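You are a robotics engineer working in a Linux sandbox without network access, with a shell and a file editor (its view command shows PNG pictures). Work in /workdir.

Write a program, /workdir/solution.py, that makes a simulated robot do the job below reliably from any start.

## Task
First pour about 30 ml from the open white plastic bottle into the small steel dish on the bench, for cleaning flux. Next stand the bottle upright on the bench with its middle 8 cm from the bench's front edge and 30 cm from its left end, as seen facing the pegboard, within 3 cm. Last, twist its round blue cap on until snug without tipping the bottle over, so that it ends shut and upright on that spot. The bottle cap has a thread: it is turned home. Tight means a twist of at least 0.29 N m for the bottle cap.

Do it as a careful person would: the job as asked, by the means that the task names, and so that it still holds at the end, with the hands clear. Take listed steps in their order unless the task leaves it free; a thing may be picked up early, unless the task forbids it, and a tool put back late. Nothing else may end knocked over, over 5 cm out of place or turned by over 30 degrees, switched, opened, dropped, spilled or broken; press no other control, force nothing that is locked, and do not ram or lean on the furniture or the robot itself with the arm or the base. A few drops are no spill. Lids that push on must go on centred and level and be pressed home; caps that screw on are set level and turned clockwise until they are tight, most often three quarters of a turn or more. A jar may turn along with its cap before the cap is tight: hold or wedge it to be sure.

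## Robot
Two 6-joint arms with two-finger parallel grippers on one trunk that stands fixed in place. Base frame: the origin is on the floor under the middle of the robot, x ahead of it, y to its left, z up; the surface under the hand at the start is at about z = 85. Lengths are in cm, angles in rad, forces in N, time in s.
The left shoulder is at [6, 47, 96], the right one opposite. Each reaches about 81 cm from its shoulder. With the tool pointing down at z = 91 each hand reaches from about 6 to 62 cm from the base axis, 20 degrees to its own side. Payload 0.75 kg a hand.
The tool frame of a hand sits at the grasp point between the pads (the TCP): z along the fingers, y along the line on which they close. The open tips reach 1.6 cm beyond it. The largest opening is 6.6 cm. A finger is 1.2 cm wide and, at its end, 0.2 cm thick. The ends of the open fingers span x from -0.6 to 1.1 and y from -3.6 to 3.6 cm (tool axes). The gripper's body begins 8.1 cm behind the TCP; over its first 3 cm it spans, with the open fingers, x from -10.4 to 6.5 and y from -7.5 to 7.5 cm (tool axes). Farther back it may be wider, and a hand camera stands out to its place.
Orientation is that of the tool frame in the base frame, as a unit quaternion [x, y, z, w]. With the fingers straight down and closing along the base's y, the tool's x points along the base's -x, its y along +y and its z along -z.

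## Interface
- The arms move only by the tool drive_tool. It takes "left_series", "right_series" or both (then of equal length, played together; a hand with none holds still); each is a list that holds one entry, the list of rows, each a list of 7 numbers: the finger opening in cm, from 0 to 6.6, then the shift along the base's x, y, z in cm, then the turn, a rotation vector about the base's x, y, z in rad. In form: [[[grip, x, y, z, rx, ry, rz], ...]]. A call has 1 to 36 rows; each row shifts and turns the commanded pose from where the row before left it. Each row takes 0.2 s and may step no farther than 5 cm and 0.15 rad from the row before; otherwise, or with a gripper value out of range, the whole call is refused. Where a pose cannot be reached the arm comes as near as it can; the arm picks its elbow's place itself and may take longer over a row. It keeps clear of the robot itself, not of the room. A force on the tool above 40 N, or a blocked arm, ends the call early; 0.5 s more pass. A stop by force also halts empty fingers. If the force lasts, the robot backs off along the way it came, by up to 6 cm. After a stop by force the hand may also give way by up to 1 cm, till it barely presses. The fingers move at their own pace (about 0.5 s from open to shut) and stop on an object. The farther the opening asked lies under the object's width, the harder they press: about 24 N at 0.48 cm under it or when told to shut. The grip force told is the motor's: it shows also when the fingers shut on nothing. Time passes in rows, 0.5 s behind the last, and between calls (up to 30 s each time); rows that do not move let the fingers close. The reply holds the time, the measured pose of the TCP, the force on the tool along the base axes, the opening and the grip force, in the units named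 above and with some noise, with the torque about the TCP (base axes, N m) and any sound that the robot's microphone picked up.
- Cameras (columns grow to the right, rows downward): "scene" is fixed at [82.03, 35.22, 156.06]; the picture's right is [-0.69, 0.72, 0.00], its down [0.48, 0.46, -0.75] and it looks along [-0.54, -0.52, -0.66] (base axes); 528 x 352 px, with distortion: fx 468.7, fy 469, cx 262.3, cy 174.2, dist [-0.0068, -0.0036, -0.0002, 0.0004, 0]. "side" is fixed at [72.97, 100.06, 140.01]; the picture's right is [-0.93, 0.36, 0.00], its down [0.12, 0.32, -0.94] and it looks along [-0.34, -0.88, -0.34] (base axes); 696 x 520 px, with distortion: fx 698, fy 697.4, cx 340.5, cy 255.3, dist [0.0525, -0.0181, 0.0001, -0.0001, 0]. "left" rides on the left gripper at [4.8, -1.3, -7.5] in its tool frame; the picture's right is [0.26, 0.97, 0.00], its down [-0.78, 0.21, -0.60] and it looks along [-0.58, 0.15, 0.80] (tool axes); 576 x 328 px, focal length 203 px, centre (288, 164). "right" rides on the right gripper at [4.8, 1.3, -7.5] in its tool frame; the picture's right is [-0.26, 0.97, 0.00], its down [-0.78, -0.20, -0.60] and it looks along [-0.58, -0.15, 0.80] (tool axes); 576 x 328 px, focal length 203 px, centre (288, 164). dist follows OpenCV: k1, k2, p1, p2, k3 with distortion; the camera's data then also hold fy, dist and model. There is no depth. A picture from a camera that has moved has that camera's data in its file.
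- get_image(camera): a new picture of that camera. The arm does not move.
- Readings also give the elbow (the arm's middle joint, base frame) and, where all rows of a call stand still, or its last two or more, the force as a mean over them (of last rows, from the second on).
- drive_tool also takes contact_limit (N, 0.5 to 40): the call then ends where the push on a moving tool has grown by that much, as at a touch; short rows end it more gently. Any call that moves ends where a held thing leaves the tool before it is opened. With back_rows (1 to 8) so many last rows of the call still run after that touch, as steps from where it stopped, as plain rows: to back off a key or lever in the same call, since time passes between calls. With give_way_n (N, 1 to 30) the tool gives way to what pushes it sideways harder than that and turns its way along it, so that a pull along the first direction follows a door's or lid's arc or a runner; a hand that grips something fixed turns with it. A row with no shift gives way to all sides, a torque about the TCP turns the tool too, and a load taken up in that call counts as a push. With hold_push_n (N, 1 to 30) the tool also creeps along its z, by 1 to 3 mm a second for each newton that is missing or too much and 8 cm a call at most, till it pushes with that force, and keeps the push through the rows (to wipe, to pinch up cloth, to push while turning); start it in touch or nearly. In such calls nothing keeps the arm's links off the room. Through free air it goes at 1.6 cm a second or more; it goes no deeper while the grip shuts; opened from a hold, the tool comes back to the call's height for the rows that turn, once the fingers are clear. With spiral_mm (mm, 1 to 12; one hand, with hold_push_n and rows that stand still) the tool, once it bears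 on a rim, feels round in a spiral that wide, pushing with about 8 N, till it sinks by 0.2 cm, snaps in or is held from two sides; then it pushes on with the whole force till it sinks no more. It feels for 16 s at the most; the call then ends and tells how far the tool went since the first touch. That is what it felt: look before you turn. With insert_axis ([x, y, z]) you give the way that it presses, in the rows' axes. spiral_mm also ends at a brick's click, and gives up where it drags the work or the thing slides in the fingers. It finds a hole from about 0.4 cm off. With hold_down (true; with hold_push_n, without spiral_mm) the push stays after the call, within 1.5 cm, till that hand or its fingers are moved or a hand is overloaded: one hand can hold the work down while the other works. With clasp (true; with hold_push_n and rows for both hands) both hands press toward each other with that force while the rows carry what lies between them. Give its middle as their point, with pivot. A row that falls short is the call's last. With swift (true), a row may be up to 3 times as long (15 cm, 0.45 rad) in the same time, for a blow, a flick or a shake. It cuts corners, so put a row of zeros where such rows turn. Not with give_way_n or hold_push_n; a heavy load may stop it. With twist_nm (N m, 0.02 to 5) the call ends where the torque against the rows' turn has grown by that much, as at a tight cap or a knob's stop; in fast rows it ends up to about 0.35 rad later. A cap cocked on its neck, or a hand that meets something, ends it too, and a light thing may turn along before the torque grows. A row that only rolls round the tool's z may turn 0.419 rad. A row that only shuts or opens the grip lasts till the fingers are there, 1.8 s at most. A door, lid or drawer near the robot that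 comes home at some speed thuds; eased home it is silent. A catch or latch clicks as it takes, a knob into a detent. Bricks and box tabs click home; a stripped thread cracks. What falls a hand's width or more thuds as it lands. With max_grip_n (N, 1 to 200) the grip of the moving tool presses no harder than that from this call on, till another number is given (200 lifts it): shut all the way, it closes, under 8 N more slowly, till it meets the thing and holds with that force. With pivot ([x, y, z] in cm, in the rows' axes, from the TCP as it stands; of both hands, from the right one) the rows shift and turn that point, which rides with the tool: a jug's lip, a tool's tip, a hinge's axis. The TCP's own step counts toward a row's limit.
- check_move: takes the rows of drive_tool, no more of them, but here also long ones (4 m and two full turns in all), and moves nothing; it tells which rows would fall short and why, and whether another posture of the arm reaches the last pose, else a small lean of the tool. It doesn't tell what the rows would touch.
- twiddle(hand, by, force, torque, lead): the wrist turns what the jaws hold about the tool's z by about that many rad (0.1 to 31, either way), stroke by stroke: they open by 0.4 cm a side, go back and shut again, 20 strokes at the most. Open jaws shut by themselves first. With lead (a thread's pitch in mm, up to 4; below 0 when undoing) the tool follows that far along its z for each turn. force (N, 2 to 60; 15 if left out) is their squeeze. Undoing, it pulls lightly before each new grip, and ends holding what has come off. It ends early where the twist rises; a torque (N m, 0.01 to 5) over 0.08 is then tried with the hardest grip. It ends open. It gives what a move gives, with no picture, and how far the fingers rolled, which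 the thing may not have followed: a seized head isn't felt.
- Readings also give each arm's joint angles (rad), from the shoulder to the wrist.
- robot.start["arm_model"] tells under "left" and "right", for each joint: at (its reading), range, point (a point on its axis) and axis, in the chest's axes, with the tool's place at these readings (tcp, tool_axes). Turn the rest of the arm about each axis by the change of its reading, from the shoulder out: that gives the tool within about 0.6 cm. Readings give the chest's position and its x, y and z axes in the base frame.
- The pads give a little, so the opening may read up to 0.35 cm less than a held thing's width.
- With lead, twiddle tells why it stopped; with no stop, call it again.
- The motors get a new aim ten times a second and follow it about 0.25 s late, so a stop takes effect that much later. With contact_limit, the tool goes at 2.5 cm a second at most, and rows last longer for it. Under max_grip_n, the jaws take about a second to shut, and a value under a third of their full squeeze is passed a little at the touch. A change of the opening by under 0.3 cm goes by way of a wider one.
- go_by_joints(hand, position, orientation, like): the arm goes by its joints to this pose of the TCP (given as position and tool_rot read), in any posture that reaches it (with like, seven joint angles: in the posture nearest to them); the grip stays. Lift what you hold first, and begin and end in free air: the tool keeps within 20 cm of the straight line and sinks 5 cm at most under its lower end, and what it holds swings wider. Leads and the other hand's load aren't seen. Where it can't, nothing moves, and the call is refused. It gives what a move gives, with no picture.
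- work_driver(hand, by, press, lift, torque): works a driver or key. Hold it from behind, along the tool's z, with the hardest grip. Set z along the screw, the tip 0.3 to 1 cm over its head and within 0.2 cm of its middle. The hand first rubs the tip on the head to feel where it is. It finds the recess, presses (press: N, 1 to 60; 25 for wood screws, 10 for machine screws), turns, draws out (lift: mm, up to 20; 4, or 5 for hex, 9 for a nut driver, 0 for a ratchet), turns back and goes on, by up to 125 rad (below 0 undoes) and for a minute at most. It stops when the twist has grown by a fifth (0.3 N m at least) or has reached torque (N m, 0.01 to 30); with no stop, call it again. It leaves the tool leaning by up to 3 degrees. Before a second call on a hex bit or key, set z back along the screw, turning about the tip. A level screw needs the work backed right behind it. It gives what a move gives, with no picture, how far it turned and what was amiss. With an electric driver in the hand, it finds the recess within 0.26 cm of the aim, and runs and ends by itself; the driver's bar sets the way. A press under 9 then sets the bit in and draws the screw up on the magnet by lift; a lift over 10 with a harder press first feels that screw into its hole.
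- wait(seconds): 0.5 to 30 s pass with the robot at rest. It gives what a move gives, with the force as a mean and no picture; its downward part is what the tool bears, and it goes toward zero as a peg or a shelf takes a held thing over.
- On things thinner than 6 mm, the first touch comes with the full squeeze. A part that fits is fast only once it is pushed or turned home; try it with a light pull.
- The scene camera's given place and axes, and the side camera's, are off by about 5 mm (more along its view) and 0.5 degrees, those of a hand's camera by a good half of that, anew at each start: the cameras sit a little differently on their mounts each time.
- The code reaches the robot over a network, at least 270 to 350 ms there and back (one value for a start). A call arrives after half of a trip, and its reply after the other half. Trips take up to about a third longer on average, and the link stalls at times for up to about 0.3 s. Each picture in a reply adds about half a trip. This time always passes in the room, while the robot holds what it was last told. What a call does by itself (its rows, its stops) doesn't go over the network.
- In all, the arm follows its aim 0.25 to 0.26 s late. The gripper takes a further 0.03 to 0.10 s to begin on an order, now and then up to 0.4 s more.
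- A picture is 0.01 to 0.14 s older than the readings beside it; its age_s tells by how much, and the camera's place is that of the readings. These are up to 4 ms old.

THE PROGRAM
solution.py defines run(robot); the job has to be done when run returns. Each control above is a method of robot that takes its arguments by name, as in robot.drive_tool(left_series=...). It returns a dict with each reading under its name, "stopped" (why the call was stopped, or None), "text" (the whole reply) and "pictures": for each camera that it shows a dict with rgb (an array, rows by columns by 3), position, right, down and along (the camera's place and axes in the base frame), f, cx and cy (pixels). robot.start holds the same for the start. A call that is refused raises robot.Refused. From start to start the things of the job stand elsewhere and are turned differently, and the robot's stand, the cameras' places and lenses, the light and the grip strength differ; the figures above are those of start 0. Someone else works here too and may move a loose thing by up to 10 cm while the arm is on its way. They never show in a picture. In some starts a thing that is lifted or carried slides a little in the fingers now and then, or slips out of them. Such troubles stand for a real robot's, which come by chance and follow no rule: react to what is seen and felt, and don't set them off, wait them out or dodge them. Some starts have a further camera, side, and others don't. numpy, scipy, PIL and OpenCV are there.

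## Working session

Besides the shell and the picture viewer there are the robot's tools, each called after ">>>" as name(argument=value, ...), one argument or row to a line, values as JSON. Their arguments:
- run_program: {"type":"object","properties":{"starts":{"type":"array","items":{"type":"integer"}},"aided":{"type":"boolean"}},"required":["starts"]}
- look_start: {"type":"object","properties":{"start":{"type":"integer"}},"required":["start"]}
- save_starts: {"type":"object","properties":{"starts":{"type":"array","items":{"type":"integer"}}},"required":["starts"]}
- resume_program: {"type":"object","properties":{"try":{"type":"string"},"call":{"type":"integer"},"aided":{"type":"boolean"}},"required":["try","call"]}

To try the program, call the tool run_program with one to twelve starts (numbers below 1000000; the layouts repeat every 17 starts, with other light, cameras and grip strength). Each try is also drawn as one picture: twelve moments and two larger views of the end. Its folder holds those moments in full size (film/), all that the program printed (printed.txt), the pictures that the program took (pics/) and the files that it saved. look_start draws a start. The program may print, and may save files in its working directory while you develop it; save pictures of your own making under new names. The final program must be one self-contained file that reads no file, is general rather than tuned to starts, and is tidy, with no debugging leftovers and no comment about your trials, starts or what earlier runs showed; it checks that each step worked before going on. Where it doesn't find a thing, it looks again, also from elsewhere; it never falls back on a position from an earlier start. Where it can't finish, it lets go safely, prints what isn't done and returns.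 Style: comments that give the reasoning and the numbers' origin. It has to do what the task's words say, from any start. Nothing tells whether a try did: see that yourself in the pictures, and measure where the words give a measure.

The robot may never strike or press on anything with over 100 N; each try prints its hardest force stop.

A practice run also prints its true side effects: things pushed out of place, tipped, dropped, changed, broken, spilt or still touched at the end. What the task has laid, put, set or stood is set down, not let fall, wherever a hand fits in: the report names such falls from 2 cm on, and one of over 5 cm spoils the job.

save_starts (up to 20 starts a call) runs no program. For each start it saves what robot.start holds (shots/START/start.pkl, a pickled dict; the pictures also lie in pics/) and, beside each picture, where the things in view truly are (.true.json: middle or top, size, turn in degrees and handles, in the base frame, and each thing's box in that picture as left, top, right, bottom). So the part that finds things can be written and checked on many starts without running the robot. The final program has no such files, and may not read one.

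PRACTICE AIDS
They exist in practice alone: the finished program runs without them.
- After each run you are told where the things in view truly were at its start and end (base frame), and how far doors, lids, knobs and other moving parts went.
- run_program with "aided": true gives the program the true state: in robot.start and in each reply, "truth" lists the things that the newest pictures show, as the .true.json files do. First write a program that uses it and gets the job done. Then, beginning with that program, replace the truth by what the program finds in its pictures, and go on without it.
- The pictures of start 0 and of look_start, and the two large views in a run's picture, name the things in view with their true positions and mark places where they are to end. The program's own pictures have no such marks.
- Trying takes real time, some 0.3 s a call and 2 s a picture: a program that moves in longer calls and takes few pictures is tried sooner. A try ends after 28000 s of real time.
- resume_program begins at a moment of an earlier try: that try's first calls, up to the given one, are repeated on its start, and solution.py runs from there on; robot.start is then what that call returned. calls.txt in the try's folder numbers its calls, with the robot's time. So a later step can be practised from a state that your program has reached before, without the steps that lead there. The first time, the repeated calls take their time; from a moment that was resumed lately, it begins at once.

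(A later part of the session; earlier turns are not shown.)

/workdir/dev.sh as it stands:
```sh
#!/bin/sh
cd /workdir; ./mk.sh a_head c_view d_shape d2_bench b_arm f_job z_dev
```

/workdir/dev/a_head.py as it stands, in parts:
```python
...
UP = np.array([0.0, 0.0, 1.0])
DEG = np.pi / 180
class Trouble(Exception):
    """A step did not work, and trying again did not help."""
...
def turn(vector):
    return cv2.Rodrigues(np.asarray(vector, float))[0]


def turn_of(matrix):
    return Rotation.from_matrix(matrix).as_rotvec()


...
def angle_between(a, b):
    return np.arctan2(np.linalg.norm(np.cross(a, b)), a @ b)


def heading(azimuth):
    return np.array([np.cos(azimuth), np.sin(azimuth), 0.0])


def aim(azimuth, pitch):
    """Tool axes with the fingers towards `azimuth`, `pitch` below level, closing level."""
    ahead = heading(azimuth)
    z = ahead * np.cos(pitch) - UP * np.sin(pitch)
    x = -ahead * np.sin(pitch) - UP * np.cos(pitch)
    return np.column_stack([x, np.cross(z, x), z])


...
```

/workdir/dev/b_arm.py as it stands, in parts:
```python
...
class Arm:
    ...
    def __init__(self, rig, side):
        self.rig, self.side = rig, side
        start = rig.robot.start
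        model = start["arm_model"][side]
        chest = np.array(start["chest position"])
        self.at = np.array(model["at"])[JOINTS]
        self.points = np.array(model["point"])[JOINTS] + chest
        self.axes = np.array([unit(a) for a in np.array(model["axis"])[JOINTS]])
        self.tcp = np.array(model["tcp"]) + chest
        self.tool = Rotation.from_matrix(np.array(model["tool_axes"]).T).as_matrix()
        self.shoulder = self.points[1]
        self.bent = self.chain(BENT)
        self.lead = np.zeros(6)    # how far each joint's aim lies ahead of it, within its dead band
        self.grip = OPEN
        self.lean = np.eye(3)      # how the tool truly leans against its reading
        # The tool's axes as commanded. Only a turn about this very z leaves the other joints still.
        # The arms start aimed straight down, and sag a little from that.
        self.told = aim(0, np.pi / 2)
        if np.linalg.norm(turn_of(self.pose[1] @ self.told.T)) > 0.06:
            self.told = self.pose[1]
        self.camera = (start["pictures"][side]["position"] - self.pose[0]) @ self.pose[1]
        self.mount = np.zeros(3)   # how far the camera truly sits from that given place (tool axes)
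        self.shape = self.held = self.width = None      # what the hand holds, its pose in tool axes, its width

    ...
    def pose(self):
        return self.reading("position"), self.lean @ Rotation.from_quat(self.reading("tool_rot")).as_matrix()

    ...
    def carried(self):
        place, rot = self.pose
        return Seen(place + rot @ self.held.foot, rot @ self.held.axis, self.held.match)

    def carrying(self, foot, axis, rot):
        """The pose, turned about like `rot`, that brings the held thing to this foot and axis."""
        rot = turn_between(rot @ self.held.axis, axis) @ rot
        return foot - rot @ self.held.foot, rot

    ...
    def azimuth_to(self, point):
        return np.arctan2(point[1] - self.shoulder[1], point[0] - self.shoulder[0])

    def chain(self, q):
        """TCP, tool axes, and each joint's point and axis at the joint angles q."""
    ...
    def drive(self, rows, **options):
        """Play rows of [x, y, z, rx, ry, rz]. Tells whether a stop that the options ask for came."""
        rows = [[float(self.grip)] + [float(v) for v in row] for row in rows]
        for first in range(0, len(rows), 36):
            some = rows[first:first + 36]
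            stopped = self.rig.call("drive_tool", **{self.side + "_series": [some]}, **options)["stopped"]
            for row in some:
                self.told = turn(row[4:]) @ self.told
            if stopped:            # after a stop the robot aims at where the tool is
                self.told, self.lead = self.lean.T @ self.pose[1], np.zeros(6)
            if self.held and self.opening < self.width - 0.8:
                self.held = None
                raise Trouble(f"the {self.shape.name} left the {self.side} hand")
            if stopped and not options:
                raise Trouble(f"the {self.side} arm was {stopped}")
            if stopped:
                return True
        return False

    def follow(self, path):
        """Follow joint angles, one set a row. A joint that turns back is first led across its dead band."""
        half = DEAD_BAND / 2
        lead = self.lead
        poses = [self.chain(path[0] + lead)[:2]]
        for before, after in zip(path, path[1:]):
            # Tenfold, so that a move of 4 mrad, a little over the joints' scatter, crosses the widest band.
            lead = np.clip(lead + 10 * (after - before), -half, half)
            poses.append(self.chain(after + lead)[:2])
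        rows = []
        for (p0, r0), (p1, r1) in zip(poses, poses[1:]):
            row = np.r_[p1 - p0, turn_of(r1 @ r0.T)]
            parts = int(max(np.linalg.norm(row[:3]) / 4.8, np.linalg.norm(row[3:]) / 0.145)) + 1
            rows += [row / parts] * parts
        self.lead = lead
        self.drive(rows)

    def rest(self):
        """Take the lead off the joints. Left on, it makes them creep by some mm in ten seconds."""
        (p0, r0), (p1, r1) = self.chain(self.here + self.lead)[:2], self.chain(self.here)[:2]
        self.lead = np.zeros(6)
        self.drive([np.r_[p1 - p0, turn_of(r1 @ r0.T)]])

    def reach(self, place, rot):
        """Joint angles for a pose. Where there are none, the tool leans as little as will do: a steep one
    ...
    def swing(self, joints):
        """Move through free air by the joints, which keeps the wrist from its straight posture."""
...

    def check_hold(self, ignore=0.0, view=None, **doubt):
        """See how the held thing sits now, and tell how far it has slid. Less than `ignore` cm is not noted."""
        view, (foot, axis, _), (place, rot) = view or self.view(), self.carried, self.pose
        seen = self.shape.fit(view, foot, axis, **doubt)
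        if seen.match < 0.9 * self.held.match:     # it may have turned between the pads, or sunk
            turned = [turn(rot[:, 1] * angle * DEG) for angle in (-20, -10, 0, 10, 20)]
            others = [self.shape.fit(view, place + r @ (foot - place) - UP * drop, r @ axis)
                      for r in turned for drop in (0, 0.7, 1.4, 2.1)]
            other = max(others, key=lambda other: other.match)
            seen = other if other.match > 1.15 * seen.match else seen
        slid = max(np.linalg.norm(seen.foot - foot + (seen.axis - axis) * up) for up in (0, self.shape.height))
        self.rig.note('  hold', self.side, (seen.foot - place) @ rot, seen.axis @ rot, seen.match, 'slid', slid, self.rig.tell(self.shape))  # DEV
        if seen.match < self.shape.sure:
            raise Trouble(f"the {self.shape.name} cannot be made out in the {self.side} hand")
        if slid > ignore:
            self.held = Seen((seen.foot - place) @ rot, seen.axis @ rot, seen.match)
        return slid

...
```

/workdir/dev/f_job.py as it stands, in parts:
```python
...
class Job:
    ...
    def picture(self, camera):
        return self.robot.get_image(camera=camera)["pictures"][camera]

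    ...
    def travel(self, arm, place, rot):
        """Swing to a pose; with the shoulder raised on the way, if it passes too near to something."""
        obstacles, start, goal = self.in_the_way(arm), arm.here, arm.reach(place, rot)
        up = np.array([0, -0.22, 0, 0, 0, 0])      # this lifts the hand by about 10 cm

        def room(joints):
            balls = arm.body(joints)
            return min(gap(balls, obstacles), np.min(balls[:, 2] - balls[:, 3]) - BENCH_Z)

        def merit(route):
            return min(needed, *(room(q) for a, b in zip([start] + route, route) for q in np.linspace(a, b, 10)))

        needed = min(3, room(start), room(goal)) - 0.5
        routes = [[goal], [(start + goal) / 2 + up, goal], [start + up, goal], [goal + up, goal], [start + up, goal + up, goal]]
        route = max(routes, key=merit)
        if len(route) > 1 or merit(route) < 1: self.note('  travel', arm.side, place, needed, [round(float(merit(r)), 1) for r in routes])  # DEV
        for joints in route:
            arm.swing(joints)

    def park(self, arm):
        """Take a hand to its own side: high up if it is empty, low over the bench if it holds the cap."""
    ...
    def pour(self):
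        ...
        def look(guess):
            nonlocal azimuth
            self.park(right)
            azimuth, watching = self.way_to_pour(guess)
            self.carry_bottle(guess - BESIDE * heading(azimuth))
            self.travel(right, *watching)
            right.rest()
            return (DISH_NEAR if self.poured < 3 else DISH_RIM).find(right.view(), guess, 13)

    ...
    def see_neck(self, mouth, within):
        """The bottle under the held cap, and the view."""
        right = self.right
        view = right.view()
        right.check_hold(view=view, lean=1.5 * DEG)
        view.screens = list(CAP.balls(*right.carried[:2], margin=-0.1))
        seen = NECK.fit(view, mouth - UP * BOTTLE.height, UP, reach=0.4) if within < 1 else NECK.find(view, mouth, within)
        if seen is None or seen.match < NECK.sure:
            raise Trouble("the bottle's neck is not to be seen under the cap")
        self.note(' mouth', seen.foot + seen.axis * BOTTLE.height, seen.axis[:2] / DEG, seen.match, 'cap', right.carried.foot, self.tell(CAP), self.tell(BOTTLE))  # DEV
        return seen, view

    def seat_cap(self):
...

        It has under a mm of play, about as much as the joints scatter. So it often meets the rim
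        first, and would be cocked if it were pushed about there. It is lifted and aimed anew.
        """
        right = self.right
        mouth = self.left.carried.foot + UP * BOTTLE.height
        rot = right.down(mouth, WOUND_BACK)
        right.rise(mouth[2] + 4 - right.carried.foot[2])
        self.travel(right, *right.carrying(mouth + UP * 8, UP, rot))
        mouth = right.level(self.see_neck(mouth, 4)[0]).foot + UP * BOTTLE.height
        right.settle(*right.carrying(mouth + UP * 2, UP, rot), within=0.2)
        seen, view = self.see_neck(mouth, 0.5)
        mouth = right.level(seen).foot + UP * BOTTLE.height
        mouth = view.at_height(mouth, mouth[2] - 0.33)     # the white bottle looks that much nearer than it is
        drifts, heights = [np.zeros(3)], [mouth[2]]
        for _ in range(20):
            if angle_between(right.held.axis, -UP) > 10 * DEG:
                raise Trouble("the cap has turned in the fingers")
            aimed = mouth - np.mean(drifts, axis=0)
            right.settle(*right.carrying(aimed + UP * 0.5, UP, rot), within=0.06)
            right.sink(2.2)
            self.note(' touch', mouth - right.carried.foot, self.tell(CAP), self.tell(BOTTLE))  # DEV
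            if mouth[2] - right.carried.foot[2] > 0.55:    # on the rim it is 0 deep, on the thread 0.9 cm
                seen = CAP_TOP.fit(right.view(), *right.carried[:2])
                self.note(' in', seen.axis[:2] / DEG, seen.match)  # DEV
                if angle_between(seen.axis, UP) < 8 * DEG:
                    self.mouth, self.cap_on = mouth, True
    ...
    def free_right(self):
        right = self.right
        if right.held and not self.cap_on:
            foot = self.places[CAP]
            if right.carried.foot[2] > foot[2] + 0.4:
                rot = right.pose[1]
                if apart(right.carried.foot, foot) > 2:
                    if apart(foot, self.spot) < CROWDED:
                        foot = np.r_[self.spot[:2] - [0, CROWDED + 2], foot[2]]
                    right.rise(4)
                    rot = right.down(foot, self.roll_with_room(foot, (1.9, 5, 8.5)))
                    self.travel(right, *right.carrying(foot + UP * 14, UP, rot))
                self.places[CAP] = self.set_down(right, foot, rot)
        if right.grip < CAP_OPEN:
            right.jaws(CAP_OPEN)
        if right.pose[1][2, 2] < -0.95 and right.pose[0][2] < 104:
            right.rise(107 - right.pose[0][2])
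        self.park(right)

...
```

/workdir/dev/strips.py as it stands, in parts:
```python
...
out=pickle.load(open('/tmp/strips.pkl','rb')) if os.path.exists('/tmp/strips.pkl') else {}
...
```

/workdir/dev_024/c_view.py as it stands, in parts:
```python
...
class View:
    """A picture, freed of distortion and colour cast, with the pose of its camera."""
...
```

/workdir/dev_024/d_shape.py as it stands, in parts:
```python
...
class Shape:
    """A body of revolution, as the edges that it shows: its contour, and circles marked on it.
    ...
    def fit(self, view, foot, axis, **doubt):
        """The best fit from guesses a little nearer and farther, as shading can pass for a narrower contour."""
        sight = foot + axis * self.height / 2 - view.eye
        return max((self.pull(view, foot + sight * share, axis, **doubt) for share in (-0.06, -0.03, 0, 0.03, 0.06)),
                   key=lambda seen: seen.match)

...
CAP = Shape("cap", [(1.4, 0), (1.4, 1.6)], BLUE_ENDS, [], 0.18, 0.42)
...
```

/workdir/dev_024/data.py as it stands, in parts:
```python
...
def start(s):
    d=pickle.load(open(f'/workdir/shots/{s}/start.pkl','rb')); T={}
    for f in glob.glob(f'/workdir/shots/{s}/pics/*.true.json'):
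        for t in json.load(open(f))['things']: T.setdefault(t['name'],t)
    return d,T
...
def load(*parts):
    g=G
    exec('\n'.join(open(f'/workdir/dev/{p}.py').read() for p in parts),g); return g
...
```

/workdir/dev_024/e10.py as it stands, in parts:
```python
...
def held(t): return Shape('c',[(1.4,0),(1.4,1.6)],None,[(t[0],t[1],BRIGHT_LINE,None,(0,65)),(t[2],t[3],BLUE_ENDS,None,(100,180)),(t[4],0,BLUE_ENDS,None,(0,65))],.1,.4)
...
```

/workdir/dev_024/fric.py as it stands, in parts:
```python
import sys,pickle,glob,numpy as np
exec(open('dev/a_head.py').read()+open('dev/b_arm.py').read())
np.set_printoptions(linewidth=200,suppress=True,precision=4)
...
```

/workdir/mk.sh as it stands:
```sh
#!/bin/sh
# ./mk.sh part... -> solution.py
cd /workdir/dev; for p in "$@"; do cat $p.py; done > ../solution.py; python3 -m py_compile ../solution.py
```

```bash
cd /workdir; mkdir -p dev/bak036; cp dev/a_head.py dev/b_arm.py dev/c_view.py dev/d_shape.py dev/d2_bench.py dev/f_job.py dev/z_dev.py dev/bak036/
python3 - <<'E'
import sys; sys.path.insert(0,'dev'); from sub import sub
sub('dev/b_arm.py',[
('''        self.camera = (start["pictures"][side]["position"] - self.pose[0]) @ self.pose[1]
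''','''        camera = View(start["pictures"][side])
        self.camera, self.camera_axes = (camera.eye - self.pose[0]) @ self.pose[1], camera.axes @ self.pose[1]
'''),
('''        place, rot = self.pose
        view = View(self.rig.picture(self.side), (place, rot, self.opening))
        view.eye = place + self.lean @ (view.eye - place) + rot @ self.mount
        view.axes = view.axes @ self.lean.T
        return view
''','''        """A new view from this hand's camera, placed by the tool's pose, so that the two always agree."""
        place, rot = self.pose
        view = View(self.rig.picture(self.side), (place, rot, self.opening))
        view.eye, view.axes = place + rot @ (self.camera + self.mount), self.camera_axes @ rot.T
        return view
'''),
('''        poses = [self.chain(path[0] + lead)[:2]]
        for before, after in zip(path, path[1:]):
            # Tenfold, so that a move of 4 mrad, a little over the joints' scatter, crosses the widest band.
            lead = np.clip(lead + 10 * (after - before), -half, half)
            poses.append(self.chain(after + lead)[:2])
''','''        place, rot = self.chain(path[0] + lead)[:2]
        poses, sag = [(place, self.told)], rot.T @ self.told
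        for before, after in zip(path, path[1:]):
            # Tenfold, so that a move of 4 mrad, a little over the joints' scatter, crosses the widest band.
            lead = np.clip(lead + 10 * (after - before), -half, half)
            place, rot = self.chain(after + lead)[:2]
            # The 2 or 3 degrees by which the tool hangs off its aim stay with the forearm as the hand rolls.
            rolled = turn(UP * (after[5] - path[0][5]))
            poses.append((place, rot @ rolled.T @ sag @ rolled))
'''),
('''    def check_hold(self, ignore=0.0, view=None, **doubt):
        """See how the held thing sits now, and tell how far it has slid. Less than `ignore` cm is not noted."""
        view, (foot, axis, _), (place, rot) = view or self.view(), self.carried, self.pose
        seen = self.shape.fit(view, foot, axis, **doubt)
''','''    def check_hold(self, ignore=0.0, view=None, first_try=Shape.fit, **doubt):
        """See how the held thing sits now, and tell how far it has slid. Less than `ignore` cm is not noted."""
        view, (foot, axis, _), (place, rot) = view or self.view(), self.carried, self.pose
        seen = first_try(self.shape, view, foot, axis, **doubt)
'''),
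])
sub('dev/f_job.py',[
('''        for joints in route:
            arm.swing(joints)
''','''        for joints in route:
            arm.swing(joints)
        arm.rest()
'''),
('''            self.travel(right, *watching)
            right.rest()
''','''            self.travel(right, *watching)
'''),
('''        right.check_hold(view=view, lean=1.5 * DEG)
''','''        right.check_hold(view=view, first_try=Shape.pull, shift=0.05, lean=0.5 * DEG, reach=0.25)     # it seldom slides
        if angle_between(right.held.axis, -UP) > 10 * DEG:
            raise Trouble("the cap has turned in the fingers")
'''),
('''            if angle_between(right.held.axis, -UP) > 10 * DEG:
                raise Trouble("the cap has turned in the fingers")
            aimed''','''            aimed'''),
('''        self.travel(right, *right.carrying(mouth + UP * 8, UP, rot))
''','''        # The two arms' readings differ by up to 3.5 cm in height. The spot may be at the edge of reach.
        self.travel(right, *right.carrying(mouth + UP * 6.5 - 2 * heading(right.azimuth_to(mouth)), UP, rot))
'''),
('''            foot = self.places[CAP]
            if right.carried.foot[2] > foot[2] + 0.4:
''','''            foot = self.places[CAP]
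            right.held = right.held._replace(axis=-UP)     # the hand stays upright: a tilted cap drops flat
            if right.carried.foot[2] > foot[2] + 0.4:
'''),
])
E
grep -n "right.check_hold" dev/f_job.py; cat dev/data.py
```

```text
591:        right.check_hold(view=view, first_try=Shape.pull, shift=0.05, lean=0.5 * DEG, reach=0.25)     # it seldom slides
632:                right.check_hold()
import pickle,glob,json,numpy as np
def start(s):
    d=pickle.load(open(f'/workdir/shots/{s}/start.pkl','rb')); T={}
    for f in glob.glob(f'/workdir/shots/{s}/pics/*.true.json'):
        for t in json.load(open(f))['things']: T.setdefault(t['name'],t)
    return d,T
G={}
def load(*parts):
    g=G
    exec('\n'.join(open(f'/workdir/dev/{p}.py').read() for p in parts),g); return g
import cv2
from scipy.spatial.transform import Rotation
def hand_of(r,side):
    return (np.array(r[side+'_position']),Rotation.from_quat(r[side+'_tool_rot']).as_matrix(),r[side+'_opening']) if side in('left','right') else None
def overlay(pic,v,items,box=None,scale=3,pad=14):
    rgb=np.asarray(pic['rgb'])
    if 'dist' in pic: rgb=cv2.undistort(rgb,np.array([[v.focal[0],0,v.centre[0]],[0,v.focal[1],v.centre[1]],[0,0,1]]),np.array(pic['dist'],float))
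    P=[]
    for sh,s in items:
        o=G['Outline'](sh.edges,v,s.foot[None],s.axis); P.append(o.pixels[0][o.seen[0]>0])
    P=np.concatenate(P) if P else np.zeros((0,2))
    if box is None:
        box=(0,0,rgb.shape[1],rgb.shape[0]) if not len(P) else (max(0,int(P[:,0].min())-pad),max(0,int(P[:,1].min())-pad),int(P[:,0].max())+pad,int(P[:,1].max())+pad)
    im=rgb[box[1]:box[3],box[0]:box[2],::-1]
    if scale>20: scale=scale/max(im.shape[:2])
    im=cv2.resize(im,None,fx=scale,fy=scale,interpolation=cv2.INTER_CUBIC)
    for p in P:
        q=((p-box[:2]+.5)*scale-.5)*16; cv2.circle(im,(int(q[0]),int(q[1])),14,(0,0,255),-1,cv2.LINE_AA,4)
    return im
def view_of(f,mount=True):
    d=pickle.load(open(f,'rb')); cam=d['cam']; h=hand_of(d['r'],cam); v=G['View'](d['pic'],h)
    if h and 'lean' in d:
        L=d['lean'][cam]; v.hand=(h[0],L@h[1],h[2]); v.eye=h[0]+L@(v.eye-h[0])+mount*(L@h[1]@d['mount'][cam]); v.axes=v.axes@L.T
    return v,d,{t['name']:t for t in d['truth'] or []}
```

```bash
cd /workdir; cat > dev/sagm.py <<'E'
import sys; sys.path.insert(0,'/workdir/dev')
from lv2 import *
import collections
R=collections.defaultdict(list)
for d in sorted(glob.glob('runs/025_*')+glob.glob('runs/024_*')):
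  s,log=pickle.load(open(d+'/log.pkl','rb'))
  for side in('left','right'):
    told=aim(0,np.pi/2); prev=s; ax=np.array(s['arm_model'][side]['axis'][0])
    for name,kw,r in log:
        M0=Rotation.from_quat(prev[side+'_tool_rot']).as_matrix(); M=Rotation.from_quat(r[side+'_tool_rot']).as_matrix(); T0=told
        if side+'_series' in kw:
            for row in kw[side+'_series'][0]: told=turn(row[4:])@told
            if r['stopped']: told=M
            elif not kw.get('hold_push_n'):
                dq=np.array(r[side+'_joint angles'])-prev[side+'_joint angles']
                S=M0.T@T0; ro=turn(UP*dq[6]); sw=turn(ax*dq[0]); E=T0@M0.T
                P=[M@S,M@ro.T@S@ro,sw@E@sw.T@M]
                e=[np.linalg.norm(turn_of(p@told.T))/DEG for p in P]
                big=max(abs(dq[4]),abs(dq[6]))
                R[side,'big' if big>1.5 else 'mid' if big>.5 else 'small'].append(e)
        prev=r
for k,v in sorted(R.items()):
    v=np.array(v); print(k,len(v),'tool/link5/azimuth rms',np.round(np.sqrt((v**2).mean(0)),2),'max',np.round(v.max(0),1))
E
python3 dev/sagm.py
```

```text
('left', 'big') 53 tool/link5/azimuth rms [2.38 3.33 1.88] max [3.4 6.  3. ]
('left', 'mid') 234 tool/link5/azimuth rms [1.16 1.57 0.96] max [2.5 4.7 2.1]
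('left', 'small') 1572 tool/link5/azimuth rms [0.99 1.   0.99] max [3.8 3.8 3.8]
('right', 'big') 56 tool/link5/azimuth rms [2.89 2.36 2.35] max [10.5  9.5  9.4]
('right', 'mid') 175 tool/link5/azimuth rms [1.85 1.75 1.74] max [16.5 16.4 16.5]
('right', 'small') 1490 tool/link5/azimuth rms [0.94 0.94 0.94] max [3.3 3.3 3.3]
```

```bash
cd /workdir; cat > dev/sagm2.py <<'E'
import sys; sys.path.insert(0,'/workdir/dev')
from lv2 import *
for d in sorted(glob.glob('runs/025_*')+glob.glob('runs/024_*')):
  s,log=pickle.load(open(d+'/log.pkl','rb'))
  for side in('left','right'):
    told=aim(0,np.pi/2); prev=s; mx=0
    for name,kw,r in log:
        M=Rotation.from_quat(r[side+'_tool_rot']).as_matrix()
        if side+'_series' in kw:
            for row in kw[side+'_series'][0]: told=turn(row[4:])@told
            if r['stopped']: told=M
            E=turn_of(told@M.T)/DEG
            if np.linalg.norm(E)>5.5: print(d[5:],side,r['time_s'],np.round(E,1),len(kw[side+'_series'][0]),[k for k in kw if 'series' not in k],r[side+'_joint angles'],np.round(np.sum(kw[side+'_series'][0],0)[1:],2),[k for k in r if k not in s and k!='stopped'])
        prev=r
E
python3 dev/sagm2.py | cut -c1-260 | head -40
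```

```text
024_start101 right 300.4 [ 0.7 -1.8 16.6] 16 [] [1.112, 0.819, 0.0, 0.232, -0.042, 2.032, -2.32] [-0.46  1.64  0.53 -0.03 -0.08  1.01] ['right hand out of reach, approached as far as the arm can', "right joints allow a turn about the tool's z of"]
024_start101 right 303.9 [ 3.1 -2.1 16.6] 6 [] [1.124, 0.642, 0.0, 0.716, -0.035, 1.756, -2.583] [-0.96 -0.47 -2.36 -0.01 -0.01  0.29] ["right joints allow a turn about the tool's z of"]
024_start101 right 306.0 [ 3.  -2.2 16.2] 6 [] [1.124, 0.632, 0.0, 0.75, -0.037, 1.735, -2.581] [ 0.31 -0.17 -0.42 -0.01 -0.   -0.01] ["right joints allow a turn about the tool's z of"]
024_start101 right 308.0 [ 2.8 -2.1 16.1] 2 [] [1.131, 0.614, 0.0, 0.831, -0.04, 1.676, -2.574] [-0.4   0.12 -1.41 -0.01 -0.   -0.  ] ["right joints allow a turn about the tool's z of"]
024_start101 right 310.1 [ 2.8 -2.1 16.4] 6 [] [1.126, 0.62, 0.0, 0.834, -0.042, 1.669, -2.573] [ 0.39 -0.14 -0.43 -0.   -0.   -0.  ] ["right joints allow a turn about the tool's z of"]
024_start101 right 312.3 [ 3.  -2.  16.2] 6 [] [1.129, 0.614, 0.0, 0.85, -0.045, 1.658, -2.576] [-0.17 -0.   -0.1  -0.    0.    0.  ] ["right joints allow a turn about the tool's z of"]
024_start101 right 314.3 [ 3.1 -2.1 16.5] 6 [] [1.127, 0.607, 0.0, 0.857, -0.04, 1.658, -2.571] [ 0.    0.03  0.14  0.    0.   -0.  ] ["right joints allow a turn about the tool's z of"]
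024_start101 right 316.4 [ 2.8 -2.1 16.3] 6 [] [1.129, 0.611, 0.0, 0.859, -0.04, 1.648, -2.578] [ 0.05  0.15 -0.06  0.   -0.    0.  ] ["right joints allow a turn about the tool's z of"]
024_start101 right 318.4 [ 3.1 -2.1 16.3] 6 [] [1.129, 0.616, 0.0, 0.838, -0.044, 1.67, -2.573] [ 0.   -0.03  0.13 -0.    0.   -0.  ] ["right joints allow a turn about the tool's z of"]
024_start101 right 319.5 [ 2.9 -1.9 16.2] 1 [] [1.129, 0.616, 0.0, 0.838, -0.044, 1.669, -2.573] [-0.01  0.01 -0.3   0.    0.   -0.  ] ["right joints allow a turn about the tool's z of"]
024_start101 right 320.6 [ 3.1 -1.9 15.9] 1 [] [1.129, 0.614, 0.0, 0.85, -0.044, 1.656, -2.573] [-0.01  0.01 -0.3   0.    0.   -0.  ] ["right joints allow a turn about the tool's z of"]
024_start101 right 321.6 [ 2.9 -1.7 16. ] 1 [] [1.129, 0.614, 0.0, 0.857, -0.044, 1.649, -2.573] [-0.01  0.01 -0.3   0.    0.    0.  ] ["right joints allow a turn about the tool's z of"]
024_start101 right 322.6 [ 2.8 -1.8 16. ] 1 [] [1.129, 0.614, 0.0, 0.864, -0.045, 1.639, -2.573] [-0.    0.01 -0.3   0.    0.    0.  ] ["right joints allow a turn about the tool's z of"]
024_start101 right 323.9 [ 2.9 -1.7 16. ] 1 [] [1.129, 0.614, 0.0, 0.887, -0.045, 1.618, -2.571] [-0.    0.01 -0.3   0.    0.    0.  ] ["right joints allow a turn about the tool's z of"]
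024_start101 right 324.9 [ 2.7 -2.  16.1] 1 [] [1.129, 0.613, 0.0, 0.899, -0.04, 1.609, -2.567] [-0.    0.01 -0.3   0.    0.    0.  ] ["right joints allow a turn about the tool's z of"]
024_start101 right 325.9 [ 2.3 -1.8 16.1] 1 [] [1.129, 0.604, 0.0, 0.911, -0.04, 1.595, -2.567] [-0.    0.01 -0.3   0.    0.    0.  ] ["right joints allow a turn about the tool's z of"]
024_start101 right 328.2 [ 2.3 -1.8 16.2] 3 [] [1.127, 0.604, 0.0, 0.913, -0.04, 1.593, -2.567] [0. 0. 0. 0. 0. 0.] ['left_mean force', 'right_mean force', "right joints allow a turn about the tool's z of"]
024_start101 right 329.9 [ 1.2 -0.7 16.3] 4 [] [1.127, 0.634, 0.0, 0.778, -0.044, 1.714, -2.576] [ 0.11  0.13  1.18 -0.04  0.02  0.01] ["right joints allow a turn about the tool's z of"]
024_start101 right 330.9 [ 4.  -1.7 16.5] 1 [] [1.119, 0.635, 0.0, 0.768, 0.0, 1.731, -2.594] [-0.59 -0.38  2.18  0.05  0.03  0.02] ["right joints allow a turn about the tool's z of"]
024_start101 right 333.0 [ 3.5 -2.4 16.2] 6 [] [1.114, 0.614, 0.0, 0.824, 0.007, 1.672, -2.606] [ 0.31  0.13 -0.84  0.02 -0.01  0.  ] ["right joints allow a turn about the tool's z of"]
024_start101 right 334.8 [ 1.8 -0.9 16.1] 2 [] [1.114, 0.614, 0.0, 0.883, 0.002, 1.63, -2.606] [-0.29  0.26 -3.66 -0.05  0.02 -0.  ] ["right joints allow a turn about the tool's z of"]
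024_start101 right 336.8 [ 3.5 -2.4 16.3] 6 [] [1.117, 0.614, 0.0, 0.881, 0.003, 1.627, -2.595] [ 0.18 -0.07  1.92  0.04 -0.02 -0.  ] ["right joints allow a turn about the tool's z of"]
024_start101 right 338.9 [ 3.7 -2.2 16.3] 6 [] [1.119, 0.613, 0.0, 0.894, 0.0, 1.616, -2.599] [ 0.04 -0.02 -0.25 -0.   -0.    0.  ] ["right joints allow a turn about the tool's z of"]
024_start101 right 340.9 [ 4.1 -2.5 16.3] 6 [] [1.117, 0.621, 0.0, 0.89, 0.003, 1.62, -2.601] [ 0.11  0.01  0.07  0.    0.   -0.  ] ["right joints allow a turn about the tool's z of"]
024_start101 right 343.0 [ 3.4 -2.5 16.3] 6 [] [1.114, 0.613, 0.0, 0.878, 0.003, 1.621, -2.602] [ 0.01  0.01  0.36  0.01 -0.    0.  ] ["right joints allow a turn about the tool's z of"]
024_start101 right 345.6 [ 3.5 -2.4 16.4] 6 [] [1.117, 0.609, 0.0, 0.899, 0.002, 1.618, -2.597] [-0.19 -0.07 -0.43 -0.01  0.    0.  ] ["right joints allow a turn about the tool's z of"]
024_start101 right 347.6 [ 3.6 -2.5 16.4] 6 [] [1.119, 0.614, 0.0, 0.894, 0.002, 1.616, -2.597] [ 0.07  0.13 -0.04  0.   -0.    0.  ] ["right joints allow a turn about the tool's z of"]
024_start101 right 349.1 [ 3.6 -2.2 16.2] 2 [] [1.117, 0.613, 0.0, 0.895, -0.002, 1.616, -2.602] [0. 0. 0. 0. 0. 0.] ['left_mean force', 'right_mean force', "right joints allow a turn about the tool's z of"]
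024_start101 right 357.6 [ 0.6 -2.5 15.6] 36 ['hold_push_n', 'twist_nm'] [1.105, 0.567, 0.0, 0.983, 0.019, 1.529, -0.874] [ 0.    0.    0.    0.06  0.15 -1.74] ["right joints allow a turn about the tool's z of"]
024_start101 right 365.6 [-0.6 -1.2 15.6] 36 ['hold_push_n', 'twist_nm'] [1.107, 0.539, 0.0, 1.033, 0.005, 1.477, 0.876] [ 0.    0.    0.    0.06  0.15 -1.74] ["right joints allow a turn about the tool's z of"]
025_start217 right 300.6 [ 3.  -1.6  9.4] 36 [] [1.049, 0.86, 0.0, 0.197, 0.068, 2.079, -2.457] [-5.91 24.28  2.7   0.2  -0.11  3.05] ['right hand out of reach, approached as far as the arm can', "right joints allow a turn about the tool's z of"]
025_start217 right 305.6 [ 3.3 -1.9  9.5] 4 [] [1.084, 0.665, 0.0, 0.637, 0.01, 1.803, -2.608] [-0.85  0.21 -1.17  0.02 -0.08  0.15] ["right joints allow a turn about the tool's z of"]
025_start217 right 307.8 [ 3.5 -1.8  9. ] 6 [] [1.086, 0.672, 0.0, 0.681, 0.01, 1.782, -2.608] [ 0.23 -0.06 -1.54 -0.02  0.01 -0.01] ["right joints allow a turn about the tool's z of"]
025_start217 right 309.6 [ 3.  -1.8  8.9] 2 [] [1.091, 0.653, 0.0, 0.752, 0.01, 1.73, -2.602] [-0.54  0.28 -1.19 -0.01 -0.   -0.  ] ["right joints allow a turn about the tool's z of"]
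025_start217 right 311.7 [ 3.2 -1.6  9.2] 6 [] [1.094, 0.658, 0.0, 0.761, 0.003, 1.723, -2.594] [ 0.3  -0.07 -0.61 -0.01  0.   -0.  ] ["right joints allow a turn about the tool's z of"]
025_start217 right 312.7 [ 3.1 -1.6  9.3] 1 [] [1.094, 0.654, 0.0, 0.777, 0.003, 1.71, -2.594] [ 0.   0.  -0.3 -0.  -0.   0. ] ["right joints allow a turn about the tool's z of"]
025_start217 right 313.7 [ 3.1 -1.5  9.2] 1 [] [1.093, 0.649, 0.0, 0.792, 0.003, 1.7, -2.594] [ 0.   0.  -0.3 -0.  -0.   0. ] ["right joints allow a turn about the tool's z of"]
025_start217 right 314.7 [ 2.7 -1.3  9.2] 1 [] [1.093, 0.639, 0.0, 0.812, 0.003, 1.682, -2.594] [ 0.   0.  -0.3 -0.  -0.   0. ] ["right joints allow a turn about the tool's z of"]
025_start217 right 316.7 [ 1.6 -0.3  9.3] 3 [] [1.093, 0.66, 0.0, 0.766, 0.002, 1.723, -2.594] [ 0.07  0.14 -0.92 -0.04  0.02 -0.  ] ["right joints allow a turn about the tool's z of"]
025_start217 right 318.8 [ 3.3 -2.   9.1] 6 [] [1.1, 0.656, 0.0, 0.761, -0.005, 1.709, -2.597] [-0.07  0.12  2.09  0.05 -0.04  0.01] ["right joints allow a turn about the tool's z of"]
```

```bash
cd /workdir; python3 - <<'E'
import sys; sys.path.insert(0,'dev'); from sub import sub
sub('dev/b_arm.py',[
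('''        poses, sag = [(place, self.told)], rot.T @ self.told
''','''        poses, sag = [(place, self.told)], turn_of(self.told @ rot.T)
'''),
('''            # The 2 or 3 degrees by which the tool hangs off its aim stay with the forearm as the hand rolls.
            rolled = turn(UP * (after[5] - path[0][5]))
            poses.append((place, rot @ rolled.T @ sag @ rolled))
''','''            # The tool hangs 2 or 3 degrees under its aim. That swings round with the shoulder, not with the wrist.
            poses.append((place, turn(turn(self.axes[0] * (after[0] - path[0][0])) @ sag) @ rot))
'''),
('''            if stopped:            # after a stop the robot aims at where the tool is
                self.told, self.lead = self.lean.T @ self.pose[1], np.zeros(6)
''','''            # After a stop the robot aims at where the tool is, and out of reach it leaves the last rows out.
            if stopped or np.linalg.norm(turn_of(self.lean @ self.told @ self.pose[1].T)) > 7 * DEG:
                self.told, self.lead = self.lean.T @ self.pose[1], np.zeros(6)
'''),
])
E
python3 dev/sagm2.py | grep -v "start101\|start217\|start218" | cut -c1-200 | head; ./dev.sh
```

```text
(no output)
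```

>>> run_program(
  starts=[320,322,336,337],
  aided=true,
)

```text
start 320: the program ran to its end; ended at 422 s after 247 calls; force stops 0; side effects: none; picture: runs/037_start320/film.png
truly, at the start (base frame, cm): alcohol bottle middle [40.4, 8.2, 91.4], turned -100.0 degrees; steel dish middle [37.6, 23.3, 86.6], turned -161.0 degrees; bench left end top [41.0, 10.0, 85.0], turned -90.0 degrees; bottle cap middle [30.0, -10.0, 85.8], turned -90.0 degrees; spare memory chip middle [50.2, -6.5, 85.8], turned -95.0 degrees; windowed chip middle [50.3, -12.2, 85.9], turned -92.0 degrees; chip tray middle [52.2, -10.0, 85.4], turned -90.0 degrees; tester socket lever middle [53.5, -21.1, 90.1], turned to 0.0 degrees (shut 0.0, open 85.0); spare memory chip middle [54.2, -6.5, 85.8], turned -86.0 degrees; windowed chip middle [54.1, -12.2, 85.9], turned -87.0 degrees; flux brush middle [49.2, 19.0, 86.0], turned -86.0 degrees; test key middle [54.2, -27.0, 87.8], slid to -0.0 (shut 0.0, open 0.2); memory chip tester middle [56.7, -24.0, 87.2], turned -90.0 degrees; block battery middle [60.1, -16.4, 85.8], turned -6.0 degrees; cartridge middle [60.9, 2.3, 86.0], turned -85.0 degrees; block battery middle [62.0, -23.1, 88.8], turned -90.0 degrees
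truly, at the end (base frame, cm): alcohol bottle middle [29.9, -0.1, 91.4], turned -99.0 degrees; steel dish middle [37.6, 23.3, 86.6], turned -161.0 degrees; bench left end top [41.0, 10.0, 85.0], turned -90.0 degrees; bottle cap middle [29.9, -0.1, 97.4], turned -73.0 degrees; tester socket lever middle [53.5, -21.1, 90.1], turned to 0.0 degrees (shut 0.0, open 85.0); flux brush middle [49.2, 19.0, 86.0], turned -86.0 degrees; test key middle [54.2, -27.0, 87.8], slid to -0.0 (shut 0.0, open 0.2); windowed chip middle [50.3, -12.2, 85.9], turned -92.0 degrees; memory chip tester middle [56.7, -24.0, 87.2], turned -90.0 degrees; windowed chip middle [54.1, -12.2, 85.9], turned -87.0 degrees; chip tray middle [52.2, -10.0, 85.4], turned -90.0 degrees; spare memory chip middle [50.2, -6.5, 85.8], turned -95.0 degrees
truly, parts that move: tester socket lever turns from 0 (shut) to 85 (open) degrees: 0 at the start, 0 to 0 on the way, 0 at the end; test key slides from 0 (shut) to 2 (open) mm: -0 at the start, -0 to -0 on the way, -0 at the end; eraser start key slides from 0 (shut) to 2 (open) mm: -0 at the start, -0 to -0 on the way, -0 at the end; eraser drawer slides from 0 (shut) to 85 (open) mm: 0 at the start, 0 to 0 on the way, 0 at the end; eraser timer dial turns from 0 (shut) to 270 (open) degrees: 0 at the start, 0 to 0 on the way, 0 at the end
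Done: about 30 ml are poured, the bottle stands on its spot, and its cap is tight.

start 322: the program ran to its end; ended at 434 s after 267 calls; force stops 0; side effects: none; picture: runs/037_start322/film.png
truly, at the start (base frame, cm): alcohol bottle middle [41.8, 9.1, 91.4], turned -78.0 degrees; steel dish middle [29.5, 22.1, 86.6], turned 128.0 degrees; bench left end top [41.0, 10.0, 85.0], turned -90.0 degrees; bottle cap middle [30.0, -10.0, 85.8], turned -90.0 degrees; spare memory chip middle [50.2, -6.5, 85.8], turned -95.0 degrees; windowed chip middle [50.3, -12.2, 85.9], turned -92.0 degrees; chip tray middle [52.2, -10.0, 85.4], turned -90.0 degrees; flux brush middle [49.2, 16.4, 86.0], turned -86.0 degrees; spare memory chip middle [54.2, -6.5, 85.8], turned -86.0 degrees; tester socket lever middle [53.5, -21.0, 90.1], turned to 0.0 degrees (shut 0.0, open 85.0); windowed chip middle [54.1, -12.2, 85.9], turned -87.0 degrees; memory chip tester middle [56.8, -24.0, 87.2], turned -90.0 degrees; block battery middle [60.2, -16.4, 85.8], turned -6.0 degrees; cartridge middle [60.9, 2.3, 86.0], turned -85.0 degrees; cartridge middle [60.9, 9.8, 86.0], turned -93.0 degrees; block battery middle [62.0, -23.0, 88.8], turned -90.0 degrees
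truly, at the end (base frame, cm): alcohol bottle middle [29.6, -0.4, 91.4], turned -76.0 degrees; steel dish middle [29.5, 22.1, 86.6], turned 128.0 degrees; bench left end top [41.0, 10.0, 85.0], turned -90.0 degrees; bottle cap middle [29.6, -0.4, 97.4], turned 85.0 degrees; tester socket lever middle [53.5, -21.0, 90.1], turned to 0.0 degrees (shut 0.0, open 85.0); flux brush middle [49.2, 16.4, 86.0], turned -86.0 degrees; windowed chip middle [50.3, -12.2, 85.9], turned -92.0 degrees; memory chip tester middle [56.8, -24.0, 87.2], turned -90.0 degrees; windowed chip middle [54.1, -12.2, 85.9], turned -87.0 degrees; chip tray middle [52.2, -10.0, 85.4], turned -90.0 degrees; spare memory chip middle [50.2, -6.5, 85.8], turned -95.0 degrees
truly, parts that move: tester socket lever turns from 0 (shut) to 85 (open) degrees: 0 at the start, 0 to 0 on the way, 0 at the end; test key slides from 0 (shut) to 2 (open) mm: -0 at the start, -0 to -0 on the way, -0 at the end; eraser drawer slides from 0 (shut) to 85 (open) mm: 0 at the start, 0 to 0 on the way, 0 at the end; eraser start key slides from 0 (shut) to 2 (open) mm: -0 at the start, -0 to -0 on the way, -0 at the end; eraser timer dial turns from 0 (shut) to 270 (open) degrees: 0 at the start, 0 to 0 on the way, 0 at the end
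Done: about 28 ml are poured, the bottle stands on its spot, and its cap is tight.

start 336: the program ran to its end; ended at 398 s after 243 calls; force stops 0; side effects: none; picture: runs/037_start336/film.png
truly, at the start (base frame, cm): alcohol bottle middle [41.3, 13.8, 91.4], turned -39.0 degrees; steel dish middle [29.0, 16.1, 86.6], turned -92.0 degrees; bench left end top [41.0, 10.0, 85.0], turned -90.0 degrees; bottle cap middle [30.0, -10.0, 85.8], turned -90.0 degrees; flux brush middle [49.2, 13.1, 86.0], turned -86.0 degrees; spare memory chip middle [50.2, -6.5, 85.8], turned -95.0 degrees; windowed chip middle [50.3, -12.2, 85.9], turned -92.0 degrees; chip tray middle [52.2, -10.0, 85.4], turned -90.0 degrees; spare memory chip middle [54.2, -6.5, 85.8], turned -86.0 degrees; windowed chip middle [54.1, -12.2, 85.9], turned -87.0 degrees; tester socket lever middle [53.5, -21.1, 90.1], turned to 0.0 degrees (shut 0.0, open 85.0); cartridge middle [60.9, 9.8, 86.0], turned -93.0 degrees; test key middle [54.2, -27.0, 87.8], slid to -0.0 (shut 0.0, open 0.2); cartridge middle [60.9, 2.3, 86.0], turned -85.0 degrees; block battery middle [60.1, -16.4, 85.8], turned -6.0 degrees; memory chip tester middle [56.7, -24.0, 87.2], turned -90.0 degrees
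truly, at the end (base frame, cm): alcohol bottle middle [29.6, -0.1, 91.4], turned -76.0 degrees; steel dish middle [29.0, 16.1, 86.6], turned -92.0 degrees; bench left end top [41.0, 10.0, 85.0], turned -90.0 degrees; bottle cap middle [29.6, -0.1, 97.4], turned -78.0 degrees; tester socket lever middle [53.5, -21.1, 90.1], turned to 0.0 degrees (shut 0.0, open 85.0); test key middle [54.2, -27.0, 87.8], slid to -0.0 (shut 0.0, open 0.2); flux brush middle [49.2, 13.1, 86.0], turned -86.0 degrees; windowed chip middle [50.3, -12.2, 85.9], turned -92.0 degrees; memory chip tester middle [56.7, -24.0, 87.2], turned -90.0 degrees; windowed chip middle [54.1, -12.2, 85.9], turned -87.0 degrees; chip tray middle [52.2, -10.0, 85.4], turned -90.0 degrees; spare memory chip middle [50.2, -6.5, 85.8], turned -95.0 degrees
truly, parts that move: tester socket lever turns from 0 (shut) to 85 (open) degrees: 0 at the start, 0 to 0 on the way, 0 at the end; test key slides from 0 (shut) to 2 (open) mm: -0 at the start, -0 to -0 on the way, -0 at the end; eraser start key slides from 0 (shut) to 2 (open) mm: -0 at the start, -0 to -0 on the way, -0 at the end; eraser drawer slides from 0 (shut) to 85 (open) mm: 0 at the start, 0 to 0 on the way, 0 at the end
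Done: about 30 ml are poured, the bottle stands on its spot, and its cap is tight.

start 337: the program ran to its end; ended at 422 s after 247 calls; force stops 0; side effects: none; picture: runs/037_start337/film.png
truly, at the start (base frame, cm): alcohol bottle middle [40.4, 8.2, 91.4], turned -100.0 degrees; steel dish middle [37.6, 23.3, 86.6], turned -161.0 degrees; bench left end top [41.0, 10.0, 85.0], turned -90.0 degrees; bottle cap middle [30.0, -10.0, 85.8], turned -90.0 degrees; flux brush middle [49.2, 19.0, 86.0], turned -86.0 degrees; spare memory chip middle [50.2, -6.5, 85.8], turned -95.0 degrees; windowed chip middle [50.3, -12.2, 85.9], turned -92.0 degrees; chip tray middle [52.2, -10.0, 85.4], turned -90.0 degrees; spare memory chip middle [54.2, -6.5, 85.8], turned -86.0 degrees; windowed chip middle [54.1, -12.2, 85.9], turned -87.0 degrees; tester socket lever middle [53.5, -21.0, 90.1], turned to 0.0 degrees (shut 0.0, open 85.0); cartridge middle [60.9, 9.8, 86.0], turned -93.0 degrees; test key middle [54.2, -27.0, 87.8], slid to -0.0 (shut 0.0, open 0.2); cartridge middle [60.9, 2.3, 86.0], turned -85.0 degrees; block battery middle [60.2, -16.4, 85.8], turned -6.0 degrees; memory chip tester middle [56.8, -24.0, 87.2], turned -90.0 degrees
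truly, at the end (base frame, cm): alcohol bottle middle [30.4, -0.7, 91.4], turned -99.0 degrees; steel dish middle [37.6, 23.3, 86.6], turned -160.0 degrees; bench left end top [41.0, 10.0, 85.0], turned -90.0 degrees; bottle cap middle [30.4, -0.7, 97.4], turned -84.0 degrees; tester socket lever middle [53.5, -21.0, 90.1], turned to 0.0 degrees (shut 0.0, open 85.0); test key middle [54.2, -27.0, 87.8], slid to -0.0 (shut 0.0, open 0.2); flux brush middle [49.2, 19.0, 86.0], turned -86.0 degrees; windowed chip middle [50.3, -12.2, 85.9], turned -92.0 degrees; memory chip tester middle [56.8, -24.0, 87.2], turned -90.0 degrees; windowed chip middle [54.1, -12.2, 85.9], turned -87.0 degrees; chip tray middle [52.2, -10.0, 85.4], turned -90.0 degrees; spare memory chip middle [50.2, -6.5, 85.8], turned -95.0 degrees
truly, parts that move: tester socket lever turns from 0 (shut) to 85 (open) degrees: 0 at the start, 0 to 0 on the way, 0 at the end; test key slides from 0 (shut) to 2 (open) mm: -0 at the start, -0 to -0 on the way, -0 at the end; eraser drawer slides from 0 (shut) to 85 (open) mm: 0 at the start, 0 to 0 on the way, 0 at the end; eraser start key slides from 0 (shut) to 2 (open) mm: -0 at the start, -0 to -0 on the way, -0 at the end; eraser timer dial turns from 0 (shut) to 270 (open) degrees: 0 at the start, 0 to 0 on the way, 0 at the end
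Done: about 31 ml are poured, the bottle stands on its spot, and its cap is tight.
```

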